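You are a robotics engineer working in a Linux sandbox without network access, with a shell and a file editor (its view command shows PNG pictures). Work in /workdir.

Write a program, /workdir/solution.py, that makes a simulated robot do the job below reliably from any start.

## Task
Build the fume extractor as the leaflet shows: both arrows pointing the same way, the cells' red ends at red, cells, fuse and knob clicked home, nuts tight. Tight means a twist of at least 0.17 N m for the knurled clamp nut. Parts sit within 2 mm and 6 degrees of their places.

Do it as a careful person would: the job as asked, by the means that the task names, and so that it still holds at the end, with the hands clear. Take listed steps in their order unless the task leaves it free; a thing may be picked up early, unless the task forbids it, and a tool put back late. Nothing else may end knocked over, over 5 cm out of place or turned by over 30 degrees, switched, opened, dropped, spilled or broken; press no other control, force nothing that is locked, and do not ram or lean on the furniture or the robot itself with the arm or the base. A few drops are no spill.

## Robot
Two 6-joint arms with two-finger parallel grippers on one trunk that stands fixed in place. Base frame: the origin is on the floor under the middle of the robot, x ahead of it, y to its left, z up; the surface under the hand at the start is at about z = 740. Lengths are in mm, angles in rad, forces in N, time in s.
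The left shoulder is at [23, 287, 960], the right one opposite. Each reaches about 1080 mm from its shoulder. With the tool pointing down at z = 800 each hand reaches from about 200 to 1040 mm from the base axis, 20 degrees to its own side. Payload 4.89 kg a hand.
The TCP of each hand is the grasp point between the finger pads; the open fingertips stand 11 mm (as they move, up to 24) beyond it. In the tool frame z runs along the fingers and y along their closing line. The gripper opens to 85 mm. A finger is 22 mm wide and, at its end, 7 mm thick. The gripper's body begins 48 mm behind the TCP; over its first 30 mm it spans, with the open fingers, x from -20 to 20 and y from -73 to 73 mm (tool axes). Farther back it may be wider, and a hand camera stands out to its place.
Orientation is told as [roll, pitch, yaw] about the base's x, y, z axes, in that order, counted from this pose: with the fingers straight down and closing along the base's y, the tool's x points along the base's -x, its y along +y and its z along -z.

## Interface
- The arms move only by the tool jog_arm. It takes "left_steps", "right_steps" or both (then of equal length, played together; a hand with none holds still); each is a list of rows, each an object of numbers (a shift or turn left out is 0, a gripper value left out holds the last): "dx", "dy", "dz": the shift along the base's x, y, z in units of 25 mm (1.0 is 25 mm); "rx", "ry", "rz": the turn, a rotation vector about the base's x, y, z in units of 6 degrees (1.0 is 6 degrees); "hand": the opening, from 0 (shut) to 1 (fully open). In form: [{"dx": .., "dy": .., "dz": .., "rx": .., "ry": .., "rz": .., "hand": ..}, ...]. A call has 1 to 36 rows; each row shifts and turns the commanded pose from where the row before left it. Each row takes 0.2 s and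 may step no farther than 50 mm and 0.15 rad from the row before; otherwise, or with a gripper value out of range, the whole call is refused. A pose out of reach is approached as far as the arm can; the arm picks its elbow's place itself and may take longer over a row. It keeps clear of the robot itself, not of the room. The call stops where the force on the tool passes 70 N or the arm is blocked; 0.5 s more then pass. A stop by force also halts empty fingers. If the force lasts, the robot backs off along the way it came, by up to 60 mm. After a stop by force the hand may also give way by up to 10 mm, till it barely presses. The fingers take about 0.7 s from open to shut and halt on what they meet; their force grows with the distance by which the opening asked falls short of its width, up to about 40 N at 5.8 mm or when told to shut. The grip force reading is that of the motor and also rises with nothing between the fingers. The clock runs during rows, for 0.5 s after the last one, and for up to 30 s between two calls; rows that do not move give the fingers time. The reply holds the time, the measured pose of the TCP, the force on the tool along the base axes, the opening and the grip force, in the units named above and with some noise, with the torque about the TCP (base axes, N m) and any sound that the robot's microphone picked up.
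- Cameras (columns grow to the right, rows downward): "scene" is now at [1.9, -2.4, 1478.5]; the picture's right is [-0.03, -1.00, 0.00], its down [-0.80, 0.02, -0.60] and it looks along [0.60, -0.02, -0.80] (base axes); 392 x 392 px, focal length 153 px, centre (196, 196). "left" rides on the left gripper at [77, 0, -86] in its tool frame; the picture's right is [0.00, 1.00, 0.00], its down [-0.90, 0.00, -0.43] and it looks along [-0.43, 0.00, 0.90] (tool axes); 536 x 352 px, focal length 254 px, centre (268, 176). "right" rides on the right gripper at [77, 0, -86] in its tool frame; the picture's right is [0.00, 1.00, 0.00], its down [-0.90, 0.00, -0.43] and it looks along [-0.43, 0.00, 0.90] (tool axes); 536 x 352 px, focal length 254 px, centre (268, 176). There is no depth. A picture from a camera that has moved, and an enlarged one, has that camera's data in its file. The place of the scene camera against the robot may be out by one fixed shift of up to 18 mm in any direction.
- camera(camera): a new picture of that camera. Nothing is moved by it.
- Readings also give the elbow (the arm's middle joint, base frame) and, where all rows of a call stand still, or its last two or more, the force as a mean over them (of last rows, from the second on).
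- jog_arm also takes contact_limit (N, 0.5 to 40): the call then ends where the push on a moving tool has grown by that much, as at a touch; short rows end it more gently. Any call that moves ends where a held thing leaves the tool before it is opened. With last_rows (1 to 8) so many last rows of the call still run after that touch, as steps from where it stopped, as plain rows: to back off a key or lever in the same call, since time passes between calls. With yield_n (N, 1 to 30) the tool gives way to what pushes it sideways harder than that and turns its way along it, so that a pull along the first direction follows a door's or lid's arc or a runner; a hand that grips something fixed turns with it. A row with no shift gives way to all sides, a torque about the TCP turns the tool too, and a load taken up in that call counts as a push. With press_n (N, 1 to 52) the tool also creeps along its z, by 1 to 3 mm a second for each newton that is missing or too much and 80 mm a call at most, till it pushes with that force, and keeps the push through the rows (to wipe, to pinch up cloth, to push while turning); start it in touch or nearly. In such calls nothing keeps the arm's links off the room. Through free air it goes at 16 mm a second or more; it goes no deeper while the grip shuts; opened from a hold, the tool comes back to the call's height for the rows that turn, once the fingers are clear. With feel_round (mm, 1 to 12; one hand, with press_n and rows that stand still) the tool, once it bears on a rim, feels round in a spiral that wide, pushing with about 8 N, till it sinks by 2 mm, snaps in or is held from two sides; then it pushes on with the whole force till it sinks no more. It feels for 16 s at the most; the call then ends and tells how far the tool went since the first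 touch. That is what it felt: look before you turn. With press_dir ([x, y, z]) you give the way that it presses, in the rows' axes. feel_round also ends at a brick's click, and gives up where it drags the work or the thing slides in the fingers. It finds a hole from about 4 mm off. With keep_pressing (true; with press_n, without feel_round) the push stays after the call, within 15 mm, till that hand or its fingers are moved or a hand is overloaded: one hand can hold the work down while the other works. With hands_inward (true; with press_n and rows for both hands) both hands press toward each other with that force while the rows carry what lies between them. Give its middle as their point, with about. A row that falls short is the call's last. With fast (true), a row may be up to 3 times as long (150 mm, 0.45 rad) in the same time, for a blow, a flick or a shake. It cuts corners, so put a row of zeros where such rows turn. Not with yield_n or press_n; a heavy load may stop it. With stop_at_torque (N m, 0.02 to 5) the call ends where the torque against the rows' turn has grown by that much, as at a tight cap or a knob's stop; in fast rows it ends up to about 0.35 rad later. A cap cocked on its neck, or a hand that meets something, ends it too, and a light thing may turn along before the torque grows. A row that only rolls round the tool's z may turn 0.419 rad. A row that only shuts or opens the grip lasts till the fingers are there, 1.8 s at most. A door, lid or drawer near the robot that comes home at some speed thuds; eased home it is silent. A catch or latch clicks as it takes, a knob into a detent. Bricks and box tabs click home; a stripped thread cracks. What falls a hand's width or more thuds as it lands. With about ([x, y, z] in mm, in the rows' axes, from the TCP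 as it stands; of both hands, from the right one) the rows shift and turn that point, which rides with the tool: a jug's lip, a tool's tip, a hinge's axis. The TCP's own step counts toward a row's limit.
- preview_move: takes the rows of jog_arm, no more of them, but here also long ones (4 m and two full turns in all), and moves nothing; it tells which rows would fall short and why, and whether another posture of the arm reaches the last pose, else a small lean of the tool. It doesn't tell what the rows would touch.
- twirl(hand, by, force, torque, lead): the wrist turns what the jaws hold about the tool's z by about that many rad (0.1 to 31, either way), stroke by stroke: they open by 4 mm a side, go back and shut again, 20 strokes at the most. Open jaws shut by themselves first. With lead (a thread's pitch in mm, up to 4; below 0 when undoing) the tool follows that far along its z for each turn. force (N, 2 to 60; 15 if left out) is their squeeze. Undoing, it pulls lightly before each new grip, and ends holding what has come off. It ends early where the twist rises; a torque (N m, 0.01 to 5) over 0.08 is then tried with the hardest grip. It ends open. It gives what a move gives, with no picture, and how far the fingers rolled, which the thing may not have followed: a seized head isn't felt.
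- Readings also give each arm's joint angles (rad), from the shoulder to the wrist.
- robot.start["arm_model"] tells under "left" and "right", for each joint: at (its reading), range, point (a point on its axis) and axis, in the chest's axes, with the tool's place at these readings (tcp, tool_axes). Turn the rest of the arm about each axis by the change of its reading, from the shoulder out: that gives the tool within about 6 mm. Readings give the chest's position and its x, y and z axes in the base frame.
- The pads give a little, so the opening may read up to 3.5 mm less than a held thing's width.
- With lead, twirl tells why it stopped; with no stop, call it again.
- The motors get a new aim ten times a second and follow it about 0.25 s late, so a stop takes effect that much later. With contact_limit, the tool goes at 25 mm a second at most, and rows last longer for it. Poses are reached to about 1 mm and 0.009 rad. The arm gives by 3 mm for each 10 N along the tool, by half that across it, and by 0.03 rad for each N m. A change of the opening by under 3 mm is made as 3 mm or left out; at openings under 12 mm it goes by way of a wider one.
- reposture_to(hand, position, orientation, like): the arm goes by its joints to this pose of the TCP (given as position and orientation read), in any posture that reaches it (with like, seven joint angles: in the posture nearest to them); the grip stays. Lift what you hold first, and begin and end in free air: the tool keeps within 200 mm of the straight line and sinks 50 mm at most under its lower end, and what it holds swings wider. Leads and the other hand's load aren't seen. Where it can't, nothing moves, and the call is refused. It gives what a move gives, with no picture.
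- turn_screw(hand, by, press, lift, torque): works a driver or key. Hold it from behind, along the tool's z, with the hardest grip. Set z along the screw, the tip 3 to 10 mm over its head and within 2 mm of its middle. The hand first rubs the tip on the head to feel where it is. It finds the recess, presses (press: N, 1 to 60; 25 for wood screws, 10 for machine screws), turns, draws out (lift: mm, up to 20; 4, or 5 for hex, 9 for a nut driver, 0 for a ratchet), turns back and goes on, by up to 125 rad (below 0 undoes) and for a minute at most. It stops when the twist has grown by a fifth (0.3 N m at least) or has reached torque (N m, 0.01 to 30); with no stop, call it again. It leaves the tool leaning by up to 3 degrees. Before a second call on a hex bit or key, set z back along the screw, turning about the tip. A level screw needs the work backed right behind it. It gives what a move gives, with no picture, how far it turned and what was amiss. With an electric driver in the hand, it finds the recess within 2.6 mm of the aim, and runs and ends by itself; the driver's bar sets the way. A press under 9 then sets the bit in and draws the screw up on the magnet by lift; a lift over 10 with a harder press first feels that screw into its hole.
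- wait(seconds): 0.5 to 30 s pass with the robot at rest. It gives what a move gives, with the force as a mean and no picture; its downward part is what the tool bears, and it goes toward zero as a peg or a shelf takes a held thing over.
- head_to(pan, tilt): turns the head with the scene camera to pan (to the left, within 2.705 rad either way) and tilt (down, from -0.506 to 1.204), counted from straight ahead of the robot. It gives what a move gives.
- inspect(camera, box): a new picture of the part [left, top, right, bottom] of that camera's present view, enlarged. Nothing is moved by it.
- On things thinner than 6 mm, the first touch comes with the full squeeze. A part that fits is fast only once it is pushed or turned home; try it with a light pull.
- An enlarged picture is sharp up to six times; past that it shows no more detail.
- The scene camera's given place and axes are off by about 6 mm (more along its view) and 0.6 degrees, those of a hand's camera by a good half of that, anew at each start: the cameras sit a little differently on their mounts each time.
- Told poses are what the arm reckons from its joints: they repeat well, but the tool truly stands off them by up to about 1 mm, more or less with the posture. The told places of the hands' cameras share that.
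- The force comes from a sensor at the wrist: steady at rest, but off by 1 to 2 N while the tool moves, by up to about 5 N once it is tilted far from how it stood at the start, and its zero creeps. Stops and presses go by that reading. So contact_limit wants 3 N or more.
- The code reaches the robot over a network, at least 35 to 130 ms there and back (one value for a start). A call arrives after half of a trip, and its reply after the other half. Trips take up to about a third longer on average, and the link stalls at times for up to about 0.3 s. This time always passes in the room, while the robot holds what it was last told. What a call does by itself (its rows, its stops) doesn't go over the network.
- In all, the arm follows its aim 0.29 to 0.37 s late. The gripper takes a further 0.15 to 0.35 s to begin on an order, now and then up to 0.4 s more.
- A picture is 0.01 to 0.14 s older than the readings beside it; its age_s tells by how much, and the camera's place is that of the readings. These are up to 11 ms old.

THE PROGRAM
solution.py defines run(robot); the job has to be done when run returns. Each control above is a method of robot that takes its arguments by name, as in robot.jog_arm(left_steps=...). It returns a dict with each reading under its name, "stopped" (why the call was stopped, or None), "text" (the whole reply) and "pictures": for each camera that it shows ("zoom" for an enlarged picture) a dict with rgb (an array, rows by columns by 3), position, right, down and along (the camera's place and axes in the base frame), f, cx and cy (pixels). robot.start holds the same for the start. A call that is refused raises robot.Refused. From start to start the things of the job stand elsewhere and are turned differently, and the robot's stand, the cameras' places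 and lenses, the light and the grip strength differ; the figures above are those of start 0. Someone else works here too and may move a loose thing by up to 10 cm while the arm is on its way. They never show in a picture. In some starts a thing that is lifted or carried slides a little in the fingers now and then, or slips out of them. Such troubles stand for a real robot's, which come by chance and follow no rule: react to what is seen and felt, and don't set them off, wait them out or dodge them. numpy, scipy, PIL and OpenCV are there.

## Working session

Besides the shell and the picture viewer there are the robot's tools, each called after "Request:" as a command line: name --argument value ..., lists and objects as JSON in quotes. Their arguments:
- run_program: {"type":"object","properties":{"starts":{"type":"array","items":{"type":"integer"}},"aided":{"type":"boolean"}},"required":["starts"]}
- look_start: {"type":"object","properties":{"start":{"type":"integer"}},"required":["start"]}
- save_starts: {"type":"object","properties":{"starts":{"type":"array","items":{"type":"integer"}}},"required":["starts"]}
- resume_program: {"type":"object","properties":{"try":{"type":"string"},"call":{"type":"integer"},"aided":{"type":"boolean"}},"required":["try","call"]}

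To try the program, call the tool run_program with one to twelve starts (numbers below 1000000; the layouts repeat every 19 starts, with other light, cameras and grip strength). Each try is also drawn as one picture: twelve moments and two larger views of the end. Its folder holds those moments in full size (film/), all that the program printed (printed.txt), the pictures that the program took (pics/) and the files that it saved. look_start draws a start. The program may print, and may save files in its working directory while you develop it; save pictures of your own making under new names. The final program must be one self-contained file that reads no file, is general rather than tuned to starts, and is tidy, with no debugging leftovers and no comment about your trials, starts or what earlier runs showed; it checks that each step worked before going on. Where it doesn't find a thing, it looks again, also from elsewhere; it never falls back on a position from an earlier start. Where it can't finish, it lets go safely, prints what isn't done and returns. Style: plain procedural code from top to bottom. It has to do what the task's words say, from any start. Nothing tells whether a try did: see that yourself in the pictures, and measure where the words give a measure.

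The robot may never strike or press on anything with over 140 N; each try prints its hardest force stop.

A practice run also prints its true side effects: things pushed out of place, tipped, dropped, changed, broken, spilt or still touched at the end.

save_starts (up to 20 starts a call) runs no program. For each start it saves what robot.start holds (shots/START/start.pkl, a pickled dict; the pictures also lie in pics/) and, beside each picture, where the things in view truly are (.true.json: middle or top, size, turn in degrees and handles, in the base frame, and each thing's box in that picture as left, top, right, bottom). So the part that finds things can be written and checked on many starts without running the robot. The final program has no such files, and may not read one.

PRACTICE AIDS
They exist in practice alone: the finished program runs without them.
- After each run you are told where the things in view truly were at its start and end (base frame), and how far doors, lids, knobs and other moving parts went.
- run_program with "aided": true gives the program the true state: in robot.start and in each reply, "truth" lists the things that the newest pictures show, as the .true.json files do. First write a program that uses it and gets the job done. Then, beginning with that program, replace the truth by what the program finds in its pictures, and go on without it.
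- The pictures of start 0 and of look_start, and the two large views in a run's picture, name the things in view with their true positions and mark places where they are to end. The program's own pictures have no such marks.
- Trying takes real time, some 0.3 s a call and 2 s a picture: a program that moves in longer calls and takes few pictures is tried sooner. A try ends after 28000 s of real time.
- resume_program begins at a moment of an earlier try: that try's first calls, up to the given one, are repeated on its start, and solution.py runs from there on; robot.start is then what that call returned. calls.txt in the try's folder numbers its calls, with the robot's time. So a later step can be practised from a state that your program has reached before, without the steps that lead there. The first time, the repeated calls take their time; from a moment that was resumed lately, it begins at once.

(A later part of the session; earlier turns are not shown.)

View /workdir/pics/m0.png

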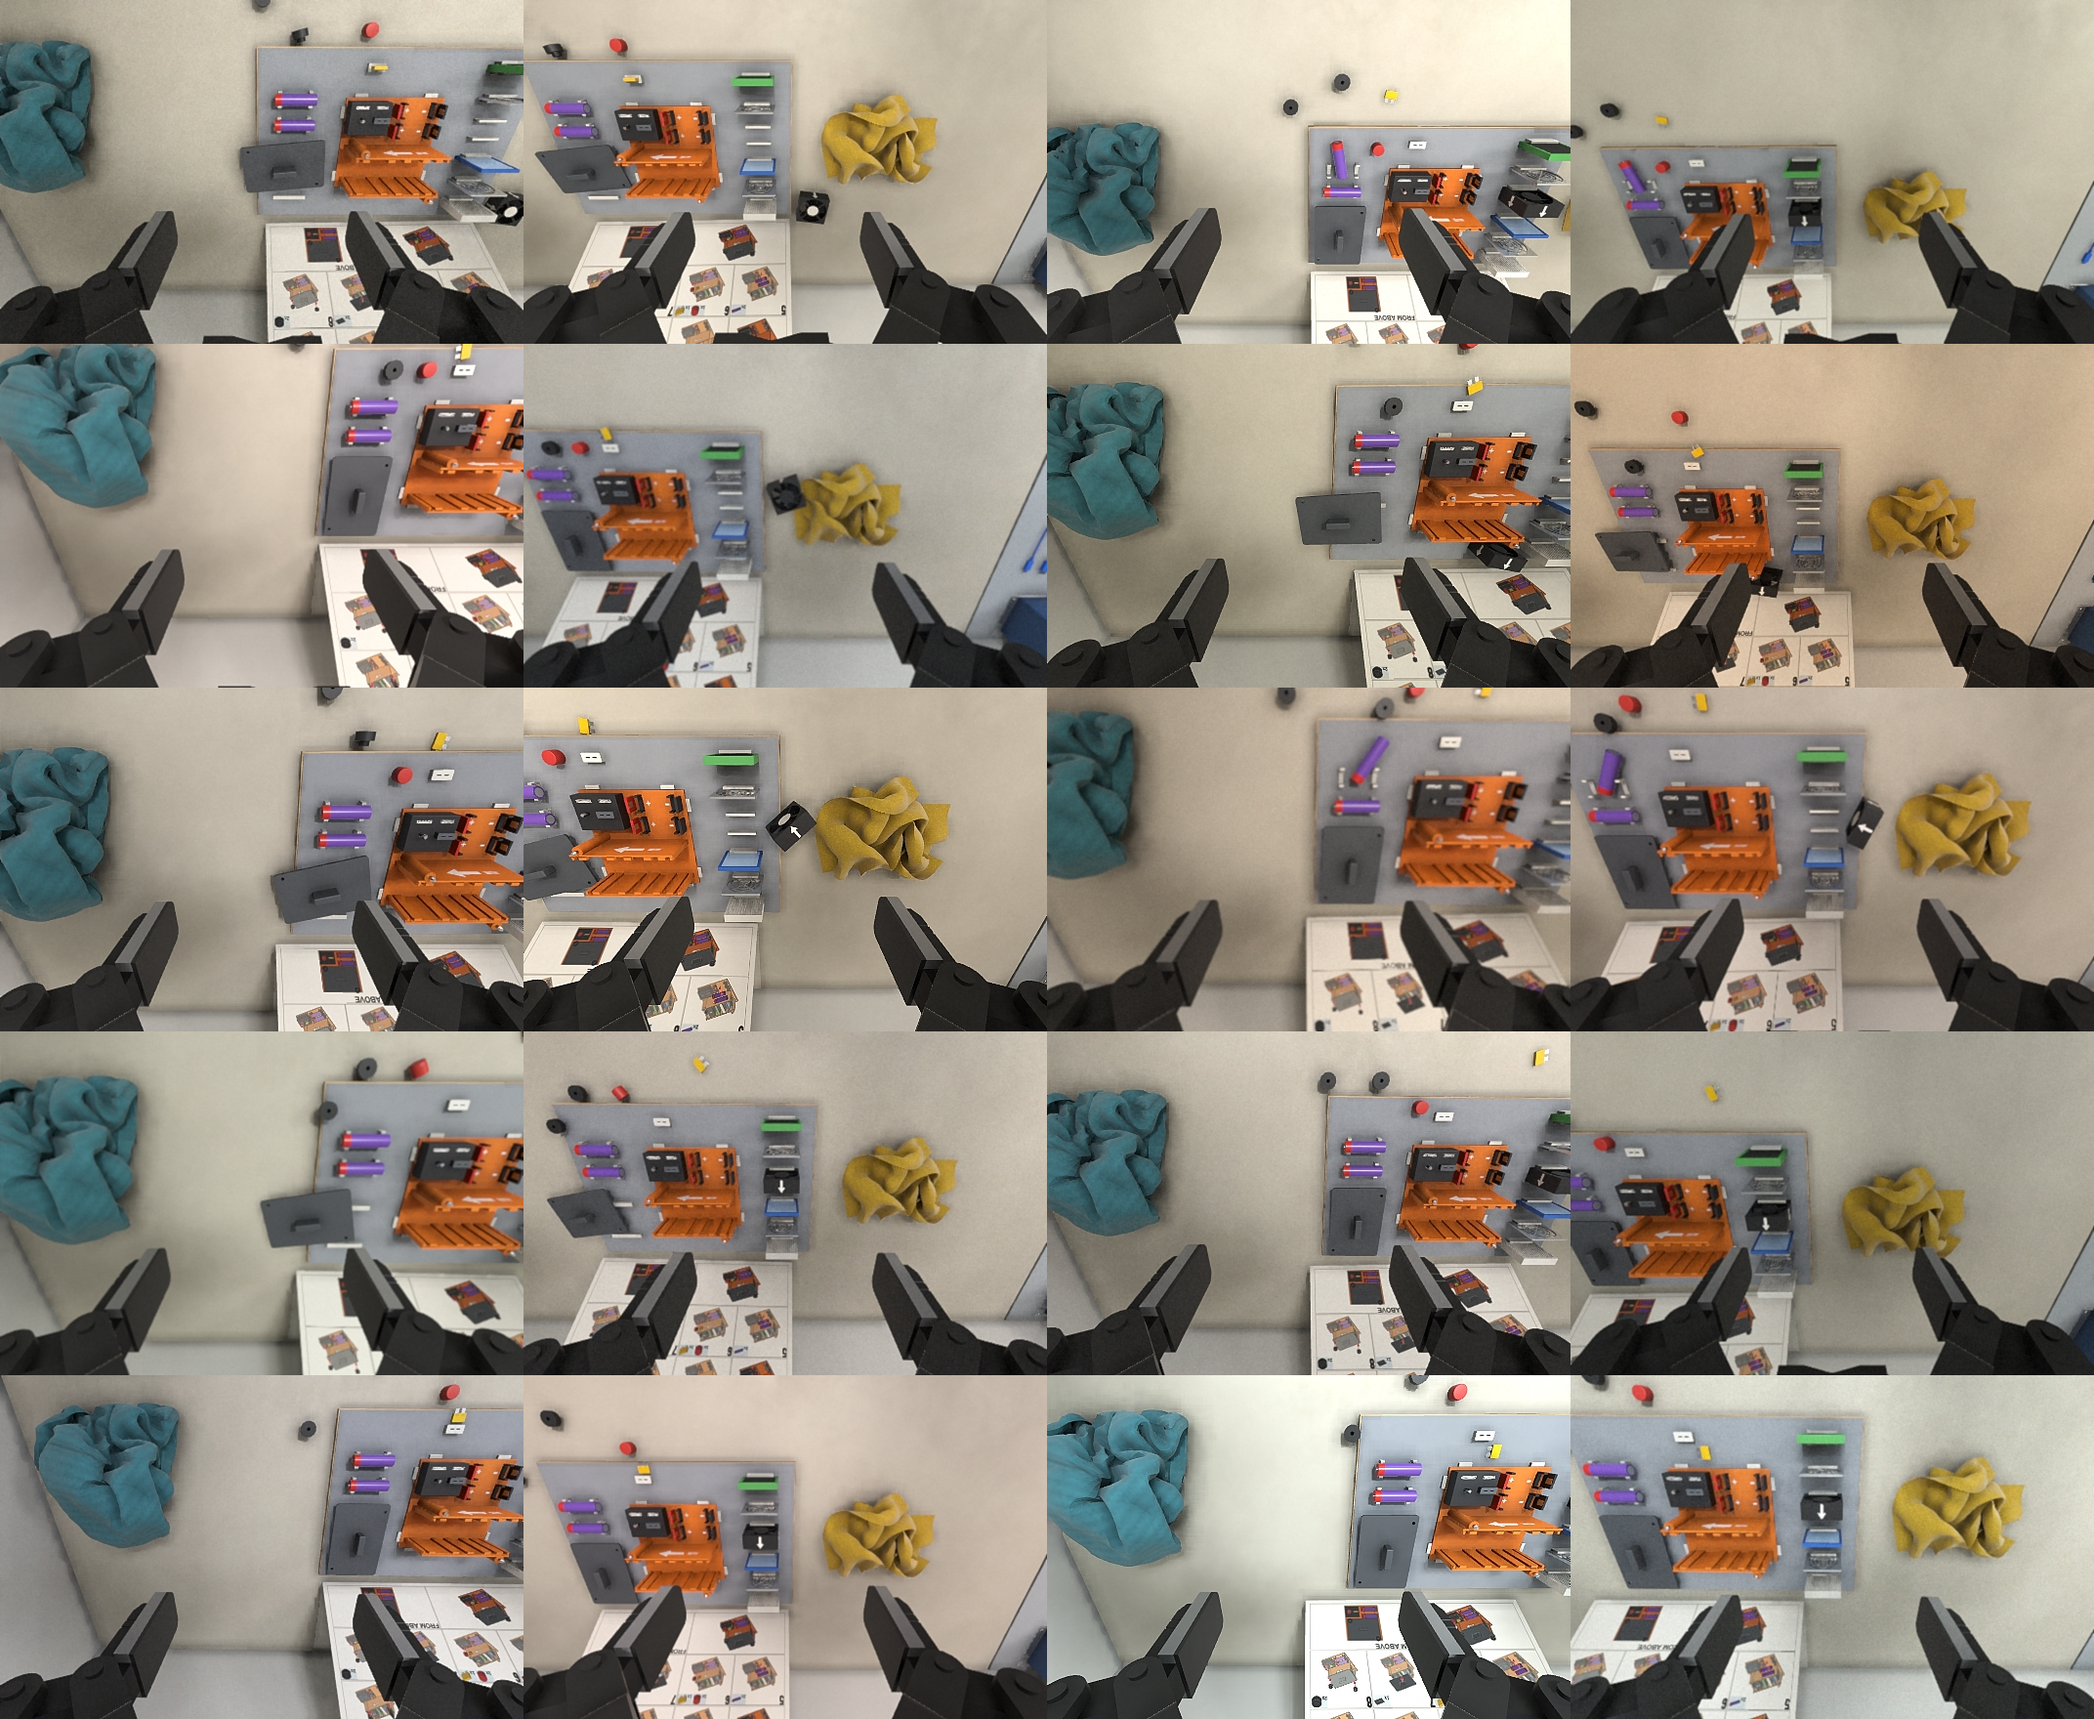

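```bash
cd /workdir; cat > lib0.py <<'EOF'
import numpy as np, json, pickle
from scipy.spatial.transform import Rotation as Rot
from PIL import Image
R0=np.diag([-1.,1.,-1.])
def pose(r,h):
    return np.array(r[h+'_position'],float), Rot.from_euler('xyz',r[h+'_orientation']).as_matrix()@R0
def Rz(d): return Rot.from_euler('z',d,degrees=True).as_matrix()
def Ry(d): return Rot.from_euler('y',d,degrees=True).as_matrix()
def Rx(d): return Rot.from_euler('x',d,degrees=True).as_matrix()
class Arm:
    def __init__(s,robot,h):
        s.r=robot; s.h=h; s.last=robot.start; s.p,s.R=pose(robot.start,h)
    def go(s,p=None,R=None,hand=None,step=40,**kw):
        p=s.p if p is None else np.array(p,float); R=s.R if R is None else R
        d=p-s.p; w=Rot.from_matrix(R@s.R.T).as_rotvec()
        n=int(max(1,np.ceil(np.linalg.norm(d)/step),np.ceil(np.linalg.norm(w)/0.14)))
        row=dict(zip(['dx','dy','dz'],map(float,d/n/25))); row.update(zip(['rx','ry','rz'],map(float,np.degrees(w)/n/6)))
        if hand is not None: row['hand']=hand/85
        out=s.r.jog_arm(**{s.h+'_steps':[row]*n},**kw)
        s.last=out
        if out['stopped']: print('STOP',out['stopped']); s.p,s.R=pose(out,s.h)
        else: s.p,s.R=p,R
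        return out
def save(pic,name):
    Image.fromarray(np.asarray(pic['rgb']).astype(np.uint8)).save(name+'.png')
    json.dump({k:(np.asarray(v).tolist()) for k,v in pic.items() if k!='rgb'},open(name+'.json','w'))
EOF
cat > solution.py <<'EOF'
import sys,os,time
sys.path.insert(0,'/workdir')
from lib0 import *
def run(robot):
    print(os.getcwd(), [a for a in dir(robot) if not a.startswith('_')])
    L=Arm(robot,'left'); Rr=Arm(robot,'right')
    t=time.time()
    o=robot.inspect(camera='scene',box=[155,105,245,155]); print(o['text'], o['pictures'].keys(), {k:(v.shape if k=='rgb' else v) for k,v in o['pictures']['zoom'].items()},time.time()-t)
    Rr.go([500,-400,1068])
    # camera on the far side, looking at the leaflet
    o=L.go([560,-50,1000],Ry(-35)@R0); print(o['text'],o['pictures'].keys())
    o=robot.camera(camera='left'); print(o['text'])
    o=L.go([600,-50,880],Ry(-35)@R0)
    o=robot.camera(camera='left')
    o=L.go([600,-50,1000],Ry(-70)@R0)
    o=robot.camera(camera='left')
    o=L.go([640,-50,1050],Ry(-70)@R0)
    o=robot.camera(camera='left')
EOF
```

```text
(no output)
```

Request:
run_program --starts '[0]' --aided true

```text
start 0: the program ran to its end; ended at 8 s after 10 calls; force stops 0; side effects: none; picture: runs/003_start0/film.png
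truly, at the start (base frame, mm): wire guard middle [543.0, 105.0, 780.0], turned 0.0 degrees; dust filter middle [645.0, 105.0, 780.0], turned 0.0 degrees; pleated filter middle [735.0, 105.0, 780.0], turned 0.0 degrees; carbon filter middle [499.0, 105.0, 780.0], turned 0.0 degrees; fan insert middle [752.0, 209.0, 752.0], turned -99.0 degrees; wire guard middle [689.0, 105.0, 780.0], turned 0.0 degrees; duct cover middle [665.0, -228.0, 770.0], turned -84.0 degrees; lithium cell middle [585.0, -215.0, 763.0], turned -90.0 degrees; knurled clamp nut middle [458.0, -212.0, 751.0], turned -76.0 degrees; lithium cell middle [545.0, -215.0, 763.0], turned -90.0 degrees; knurled clamp nut middle [411.0, -266.0, 748.0], turned 175.0 degrees; flat fuse middle [499.0, -95.0, 761.0], turned -90.0 degrees; speed control knob middle [450.0, -111.0, 748.0], turned -102.0 degrees; extractor housing middle [623.0, -55.0, 787.0], turned -90.0 degrees; yellow towel middle [611.0, 331.0, 762.0], its own corners [[663.0, 442.0, 747.0], [567.0, 430.0, 741.0], [550.0, 373.0, 749.0], [689.0, 239.0, 741.0]], 20% lying open; extractor kit board middle [621.0, -55.0, 752.0], turned -90.0 degrees
truly, at the end (base frame, mm): wire guard middle [543.0, 105.0, 780.0], turned 0.0 degrees; dust filter middle [645.0, 105.0, 780.0], turned 0.0 degrees; pleated filter middle [735.0, 105.0, 780.0], turned 0.0 degrees; carbon filter middle [499.0, 105.0, 780.0], turned 0.0 degrees; fan insert middle [752.0, 209.0, 752.0], turned -99.0 degrees; wire guard middle [689.0, 105.0, 780.0], turned 0.0 degrees; duct cover middle [665.0, -228.0, 770.0], turned -84.0 degrees; lithium cell middle [585.0, -215.0, 763.0], turned -90.0 degrees; knurled clamp nut middle [458.0, -212.0, 751.0], turned -76.0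 degrees; lithium cell middle [545.0, -215.0, 763.0], turned -90.0 degrees; knurled clamp nut middle [411.0, -266.0, 748.0], turned 175.0 degrees; flat fuse middle [499.0, -95.0, 761.0], turned -90.0 degrees; speed control knob middle [450.0, -111.0, 748.0], turned -102.0 degrees; extractor housing middle [623.0, -55.0, 787.0], turned -90.0 degrees; extractor kit board middle [621.0, -55.0, 752.0], turned -90.0 degrees; extractor leaflet middle [887.0, -46.0, 873.0], turned -89.0 degrees
/workdir/runs/003_start0 ['Refused', 'start']
4.36 times; it has an f, cx and cy of its own dict_keys(['zoom']) {'position': array([   1.9,   -2.4, 1478.5]), 'right': array([-0.027 , -0.9996,  0.    ]), 'down': array([-0.8025,  0.0216, -0.5963]), 'along': array([ 0.5961, -0.0161, -0.8027]), 'f': 666.6, 'cx': 178.6, 'cy': 483.5, 'age_s': 0.049, 'rgb': (392, 392, 3)} 0.4109327793121338
time: 3.5
left_position: [559.0, -50.4, 999.6]
left_orientation: [-0.002, -0.608, 0.004]
left_contact_force: [-0.9, 0.3, -0.1]
left_ft_torque: [0.0, -0.08, -0.07]
left_opening: 85.0
left_grip_force: 0.0
left_joint angles: [0.688, 0.374, 0.0, 1.747, 2.611, 1.943, 0.597]
left_elbow: [175.0, 315.9, 1356.0]
right_position: [499.5, -400.3, 1067.7]
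right_orientation: [-0.002, 0.0, 0.0]
right_contact_force: [0.3, 0.5, -0.4]
right_ft_torque: [-0.06, 0.04, 0.0]
right_opening: 85.0
right_grip_force: 0.0
right_joint angles: [-0.264, -0.157, 0.0, 1.908, 1.751, 1.573, -0.264]
right_elbow: [-1.9, -395.9, 1379.9]
left joints allow a turn about the tool's z of: [3.665, -2.443]
chest position: [0.0, -0.1, 960.0]
chest axes: [[1.0, -0.0001, 0.0], [0.0001, 1.0, 0.0001], [0.0, -0.0001, 1.0]]
head pan, tilt: [-0.026, 0.932] dict_keys([])
taken
```

```bash
cd /workdir; ls -R runs/003_start0; cat runs/003_start0/calls.txt
```

```text
runs/003_start0:
calls.txt
film
film.png
pics
printed.txt
solution.py

runs/003_start0/film:
00_0s.png
01_0s.png
02_0s.png
03_5s.png
04_5s.png
05_5s.png
06_5s.png
07_5s.png
08_5s.png
09_8s.png
10_8s.png
11_8s.png

runs/003_start0/pics:
000_left.json
000_left.png
000_right.json
000_right.png
000_scene.json
000_scene.png
001_zoom.json
001_zoom.png
004_left.json
004_left.png
007_left.json
007_left.png
009_left.json
009_left.png
011_left.json
011_left.png
1 0.1 s inspect
2 1.6 s jog_arm
3 3.5 s jog_arm
4 3.6 s camera
5 5.1 s jog_arm
6 5.2 s camera
7 7.0 s jog_arm
8 7.1 s camera
9 8.2 s jog_arm
10 8.3 s camera
```

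View /workdir/runs/003_start0/film.png

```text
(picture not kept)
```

View /workdir/runs/003_start0/pics/001_zoom.png

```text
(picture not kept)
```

View /workdir/runs/003_start0/pics/004_left.png

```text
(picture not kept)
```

View /workdir/runs/003_start0/pics/011_left.png

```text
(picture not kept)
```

```bash
cd /workdir; cat >> lib0.py <<'EOF'
def proj(pic,P):
    P=np.asarray(P,float); d=P-np.asarray(pic['position'])
    z=d@np.asarray(pic['along'])
    return np.stack([pic['cx']+pic['f']*(d@np.asarray(pic['right']))/z, pic['cy']+pic['f']*(d@np.asarray(pic['down']))/z],-1)
def zoom_at(robot,cam,pic,P,k):
    u,v=proj(pic,P); w,h=536/k,352/k
    u=np.clip(u,w/2,536-w/2); v=np.clip(v,h/2,352-h/2)
    return robot.inspect(camera=cam,box=[float(u-w/2),float(v-h/2),float(u+w/2),float(v+h/2)])['pictures']['zoom']
def cam_pose(target,dist,R):
    # TCP position so that the camera looks at target from dist
    c=R@np.array([77,0,-86.]); a=R@np.array([-0.43,0,0.903])
    return np.array(target,float)-a*dist-c
EOF
cat > solution.py <<'EOF'
import sys,os,time
sys.path.insert(0,'/workdir')
from lib0 import *
def run(robot):
    L=Arm(robot,'left'); Rr=Arm(robot,'right')
    Rr.go([500,-400,1068])
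    R=Ry(-45)@R0
    L.go([560,-50,1000],R)
    for yi,y in enumerate([58,-150]):
        L.go([720,y,930],R)
        pic=robot.camera(camera='left')['pictures']['left']
        for zi,z in enumerate([935,860,785]):
            for k,yy in enumerate([y+50,y-50]):
                save(zoom_at(robot,'left',pic,[880+ (z-785)*0.1,yy,z],3.2),f'leaf_{zi}_{yi*2+k}')
EOF
```

```text
(no output)
```

Request:
run_program --starts '[0]'

```text
start 0: the program ran to its end; ended at 9 s after 18 calls; force stops 0; side effects: none; picture: runs/004_start0/film.png
truly, at the start (base frame, mm): wire guard middle [543.0, 105.0, 780.0], turned 0.0 degrees; dust filter middle [645.0, 105.0, 780.0], turned 0.0 degrees; pleated filter middle [735.0, 105.0, 780.0], turned 0.0 degrees; carbon filter middle [499.0, 105.0, 780.0], turned 0.0 degrees; fan insert middle [752.0, 209.0, 752.0], turned -99.0 degrees; wire guard middle [689.0, 105.0, 780.0], turned 0.0 degrees; duct cover middle [665.0, -228.0, 770.0], turned -84.0 degrees; lithium cell middle [585.0, -215.0, 763.0], turned -90.0 degrees; knurled clamp nut middle [458.0, -212.0, 751.0], turned -76.0 degrees; lithium cell middle [545.0, -215.0, 763.0], turned -90.0 degrees; knurled clamp nut middle [411.0, -266.0, 748.0], turned 175.0 degrees; flat fuse middle [499.0, -95.0, 761.0], turned -90.0 degrees; speed control knob middle [450.0, -111.0, 748.0], turned -102.0 degrees; extractor housing middle [623.0, -55.0, 787.0], turned -90.0 degrees; yellow towel middle [611.0, 331.0, 762.0], its own corners [[663.0, 442.0, 747.0], [567.0, 430.0, 741.0], [550.0, 373.0, 749.0], [689.0, 239.0, 741.0]], 20% lying open; extractor kit board middle [621.0, -55.0, 752.0], turned -90.0 degrees
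truly, at the end (base frame, mm): dust filter middle [645.0, 105.0, 780.0], turned 0.0 degrees; pleated filter middle [735.0, 105.0, 780.0], turned 0.0 degrees; carbon filter middle [499.0, 105.0, 780.0], turned 0.0 degrees; wire guard middle [689.0, 105.0, 780.0], turned 0.0 degrees; duct cover middle [665.0, -228.0, 770.0], turned -84.0 degrees; lithium cell middle [585.0, -215.0, 763.0], turned -90.0 degrees; knurled clamp nut middle [458.0, -212.0, 751.0], turned -76.0 degrees; lithium cell middle [545.0, -215.0, 763.0], turned -90.0 degrees; knurled clamp nut middle [411.0, -266.0, 748.0], turned 175.0 degrees; flat fuse middle [499.0, -95.0, 761.0], turned -90.0 degrees; speed control knob middle [450.0, -111.0, 748.0], turned -102.0 degrees; extractor housing middle [623.0, -55.0, 787.0], turned -90.0 degrees; extractor leaflet middle [887.0, -46.0, 873.0], turned -89.0 degrees; extractor kit board middle [621.0, -55.0, 752.0], turned -90.0 degrees; teal t-shirt middle [568.0, -629.0, 786.0], its own corners (two of the hem, then the upper outer ends) [[469.0, -586.0, 742.0], [501.0, -605.0, 741.0], [471.0, -669.0, 770.0], [471.0, -654.0, 744.0]], the middle of its top edge [626.0, -650.0, 818.0], 12% lying open
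```

```bash
cd /workdir; python3 -c "
from PIL import Image
W=Image.new('RGB',(536*4,352*3))
for z in range(3):
    for k in range(4):
        W.paste(Image.open(f'runs/004_start0/leaf_{z}_{k}.png').rotate(180),(k*536,z*352))
W.save('pics/leaf.png')
"

```

```text
(no output)
```

View /workdir/pics/leaf.png

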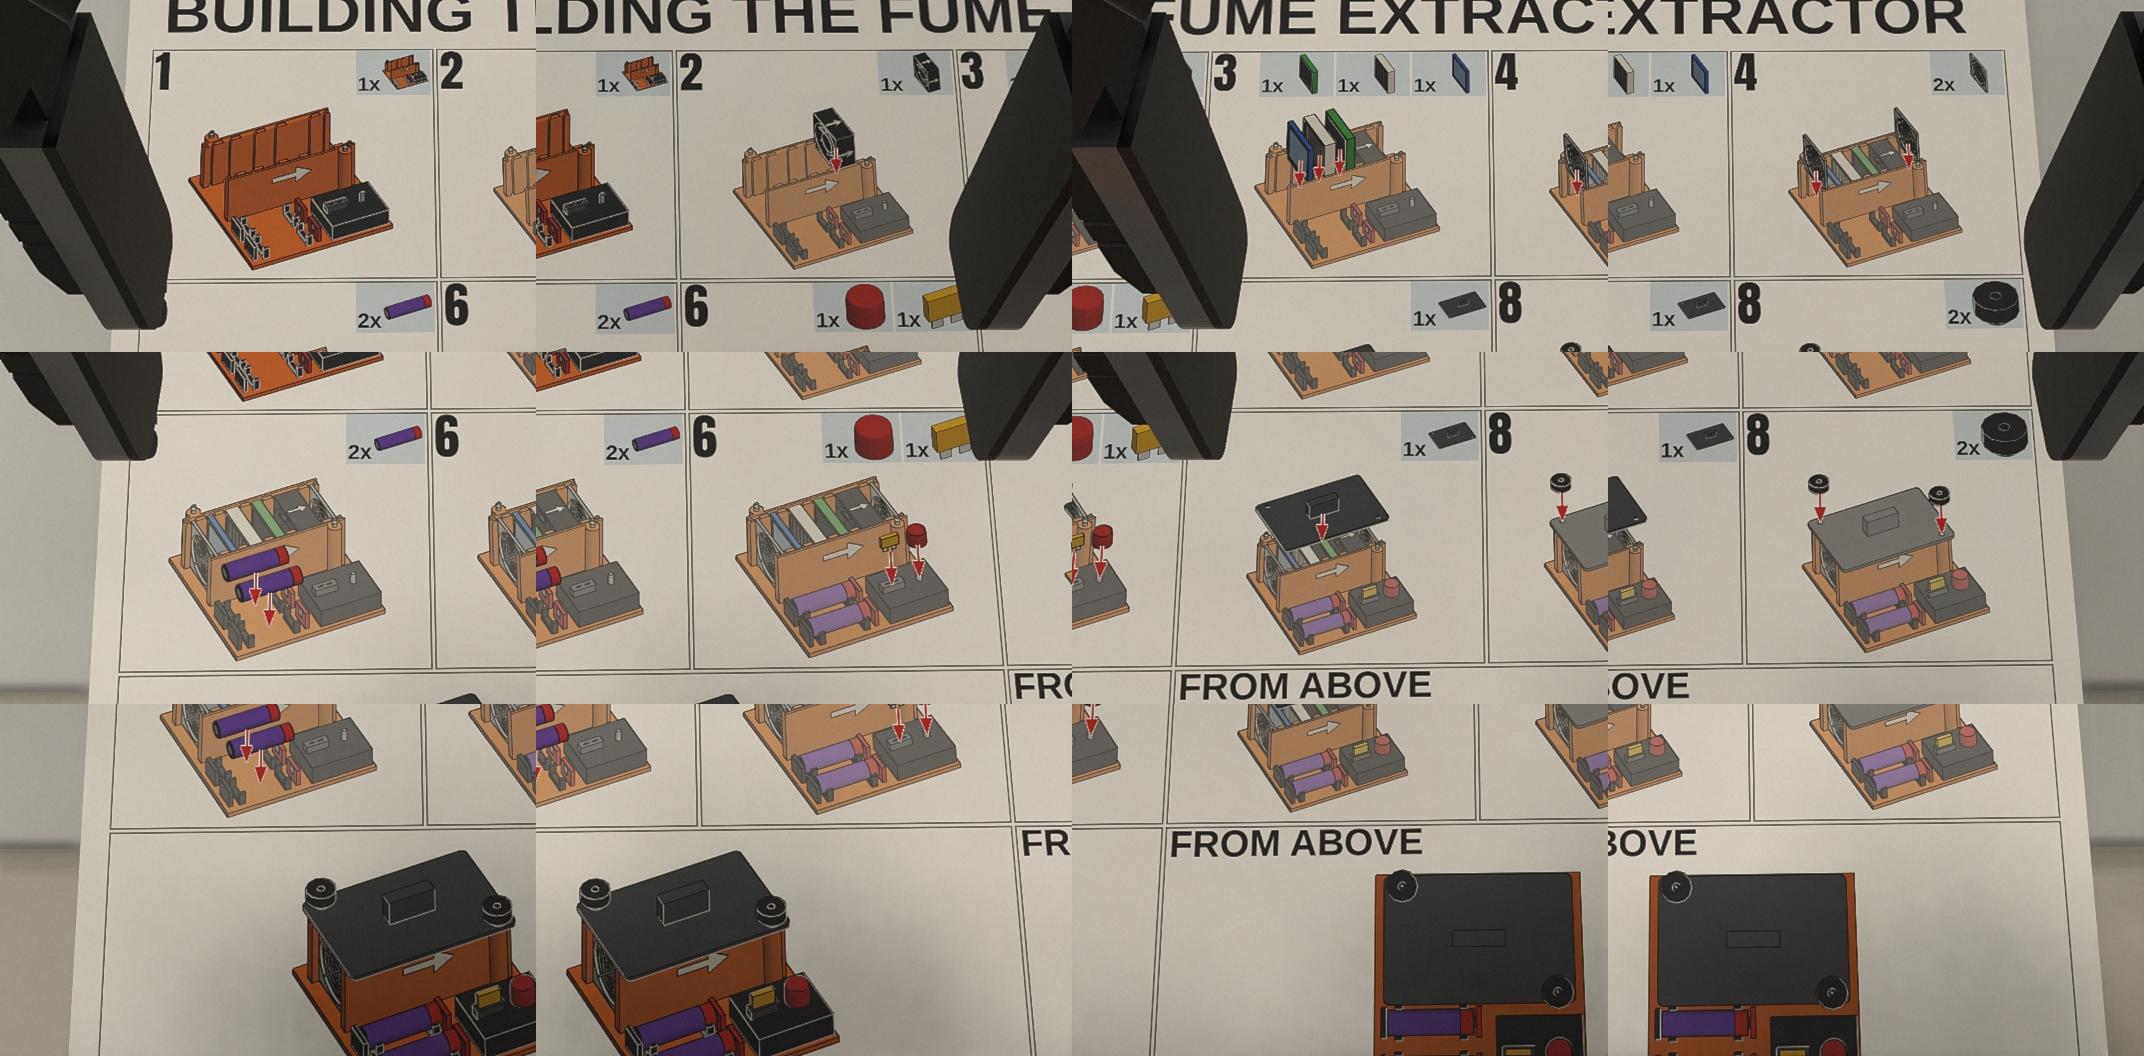

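```bash
cd /workdir; cat > solution.py <<'EOF'
import sys,os,time
sys.path.insert(0,'/workdir')
from lib0 import *
def run(robot):
    L=Arm(robot,'left'); Rr=Arm(robot,'right')
    Rr.go([450,-500,1068])
    def shot(A,name,target,dist,R,zs):
        p=cam_pose(target,dist,R); print(name,p)
        hi=max(A.p[2],p[2],950)
        A.go([A.p[0],A.p[1],hi]); A.go([p[0],p[1],hi],R); A.go(p,R)
        robot.wait(seconds=0.5)
        pic=robot.camera(camera=A.h)['pictures'][A.h]; save(pic,name)
        for i,(P,k) in enumerate(zs): save(zoom_at(robot,A.h,pic,P,k),f'{name}_z{i}')
    D=Ry(25.5)@R0
    H=np.array([623,-55,0.])
    shot(L,'top_duct',H+[35,0,815],200,D,[(H+[35,0,815],1.8)]+[(H+[x,y,815],4) for x in (10,65) for y in (-40,40)])
    shot(L,'top_front',H+[-45,0,770],220,D,[(H+[-45,0,770],2.2)]+[(H+[-45,y,770],4) for y in (-45,0,45)])
    shot(L,'obl_front',H+[0,0,790],230,R0,[(H+[0,0,790],1.6)]+[(H+[x,y,z],3.5) for x,z in ((-45,770),(60,800)) for y in (-40,40)])
    shot(L,'obl_left',H+[0,0,790],260,Rz(-90)@R0,[(H+[0,0,790],1.6)]+[(H+[x,y,z],3.5) for x,z in ((-45,770),(35,800)) for y in (-40,40)])
    shot(L,'rack',[617,105,800],260,Rz(-90)@R0,[([x,105,790],4) for x in (499,543,593,645,689,735)])
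    shot(L,'rack2',[617,105,800],260,R0,[([x,105,790],4) for x in (499,543,593,645,689,735)])
    shot(L,'fan',[752,209,752],230,R0,[([752,209,752],4)])
    L.go([L.p[0],L.p[1],1050]); L.go([450,400,1050],R0)
    shot(Rr,'small',[470,-180,750],220,R0,[(P,6) for P in ([458,-212,751],[411,-266,748],[499,-95,761],[450,-111,748])]+[([565,-215,763],3)])
    shot(Rr,'cover',[665,-228,770],220,R0,[([665,-228,770],2)])
    shot(Rr,'obl_right',H+[0,0,790],260,Rz(90)@R0,[(H+[0,0,790],1.6)]+[(H+[x,y,z],3.5) for x,z in ((-45,770),(35,800)) for y in (-40,40)])
EOF
```

```text
(no output)
```

Request:
run_program --starts '[0]' --aided true

```text
start 0: the program ran to its end; ended at 71 s after 96 calls; force stops 0; side effects: none; picture: runs/005_start0/film.png
truly, at the start (base frame, mm): wire guard middle [543.0, 105.0, 780.0], turned 0.0 degrees; dust filter middle [645.0, 105.0, 780.0], turned 0.0 degrees; pleated filter middle [735.0, 105.0, 780.0], turned 0.0 degrees; carbon filter middle [499.0, 105.0, 780.0], turned 0.0 degrees; fan insert middle [752.0, 209.0, 752.0], turned -99.0 degrees; wire guard middle [689.0, 105.0, 780.0], turned 0.0 degrees; duct cover middle [665.0, -228.0, 770.0], turned -84.0 degrees; lithium cell middle [585.0, -215.0, 763.0], turned -90.0 degrees; knurled clamp nut middle [458.0, -212.0, 751.0], turned -76.0 degrees; lithium cell middle [545.0, -215.0, 763.0], turned -90.0 degrees; knurled clamp nut middle [411.0, -266.0, 748.0], turned 175.0 degrees; flat fuse middle [499.0, -95.0, 761.0], turned -90.0 degrees; speed control knob middle [450.0, -111.0, 748.0], turned -102.0 degrees; extractor housing middle [623.0, -55.0, 787.0], turned -90.0 degrees; yellow towel middle [611.0, 331.0, 762.0], its own corners [[663.0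, 442.0, 747.0], [567.0, 430.0, 741.0], [550.0, 373.0, 749.0], [689.0, 239.0, 741.0]], 20% lying open; extractor kit board middle [621.0, -55.0, 752.0], turned -90.0 degrees
truly, at the end (base frame, mm): wire guard middle [543.0, 105.0, 780.0], turned 0.0 degrees; dust filter middle [645.0, 105.0, 780.0], turned 0.0 degrees; pleated filter middle [735.0, 105.0, 780.0], turned 0.0 degrees; carbon filter middle [499.0, 105.0, 780.0], turned 0.0 degrees; fan insert middle [752.0, 209.0, 752.0], turned -99.0 degrees; wire guard middle [689.0, 105.0, 780.0], turned 0.0 degrees; duct cover middle [665.0, -228.0, 770.0], turned -84.0 degrees; lithium cell middle [585.0, -215.0, 763.0], turned -90.0 degrees; knurled clamp nut middle [458.0, -212.0, 751.0], turned -76.0 degrees; lithium cell middle [545.0, -215.0, 763.0], turned -90.0 degrees; flat fuse middle [499.0, -95.0, 761.0], turned -90.0 degrees; speed control knob middle [450.0, -111.0, 748.0], turned -102.0 degrees; extractor housing middle [623.0, -55.0, 787.0], turned -90.0 degrees; extractor kit board middle [621.0, -55.0, 752.0], turned -90.0 degrees; extractor leaflet middle [887.0, -46.0, 873.0], turned -89.0 degrees; yellow towel middle [611.0, 331.0, 762.0], its own corners [[663.0, 442.0, 747.0], [567.0, 430.0, 741.0], [550.0, 373.0, 749.0], [689.0, 239.0, 741.0]], 20% lying open
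top_duct [690.6030822  -55.         904.25916777]
top_front [610.61587916 -55.         879.26225344]
obl_front [601.1  -55.   911.69]
obl_left [623.   -20.2  938.78]
rack [617.   139.8  948.78]
rack2 [582.2  105.   948.78]
fan [730.1  209.   873.69]
small [ 452.4  -180.    862.66]
cover [ 647.4  -228.    882.66]
obl_right [623.   -89.8  938.78]
```

```bash
cd /workdir; cat > mont.py <<'EOF'
import sys
from PIL import Image, ImageDraw
def mont(out,files,cols=3,scale=1):
    ims=[Image.open(f).convert('RGB') for f in files]
    w=int(max(i.width for i in ims)*scale); h=int(max(i.height for i in ims)*scale)
    rows=(len(ims)+cols-1)//cols
    W=Image.new('RGB',(w*cols,h*rows))
    for k,(im,f) in enumerate(zip(ims,files)):
        if scale!=1: im=im.resize((int(im.width*scale),int(im.height*scale)),Image.LANCZOS)
        d=ImageDraw.Draw(im); d.text((3,3),'/'.join(f.split('/')[-3:])[-45:],fill=(255,255,0))
        W.paste(im,((k%cols)*w,(k//cols)*h))
    W.save(out)
if __name__=='__main__':
    mont(sys.argv[1],sys.argv[4:],int(sys.argv[2]),float(sys.argv[3]))
EOF
d=runs/005_start0; python3 mont.py pics/a.png 3 1.2 $d/top_duct*.png; python3 mont.py pics/b.png 3 1.2 $d/top_front*.png;python3 mont.py pics/c.png 3 1.2 $d/obl_front*.png; python3 mont.py pics/d.png 3 1.2 $d/obl_left*.png
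```

```text
(no output)
```

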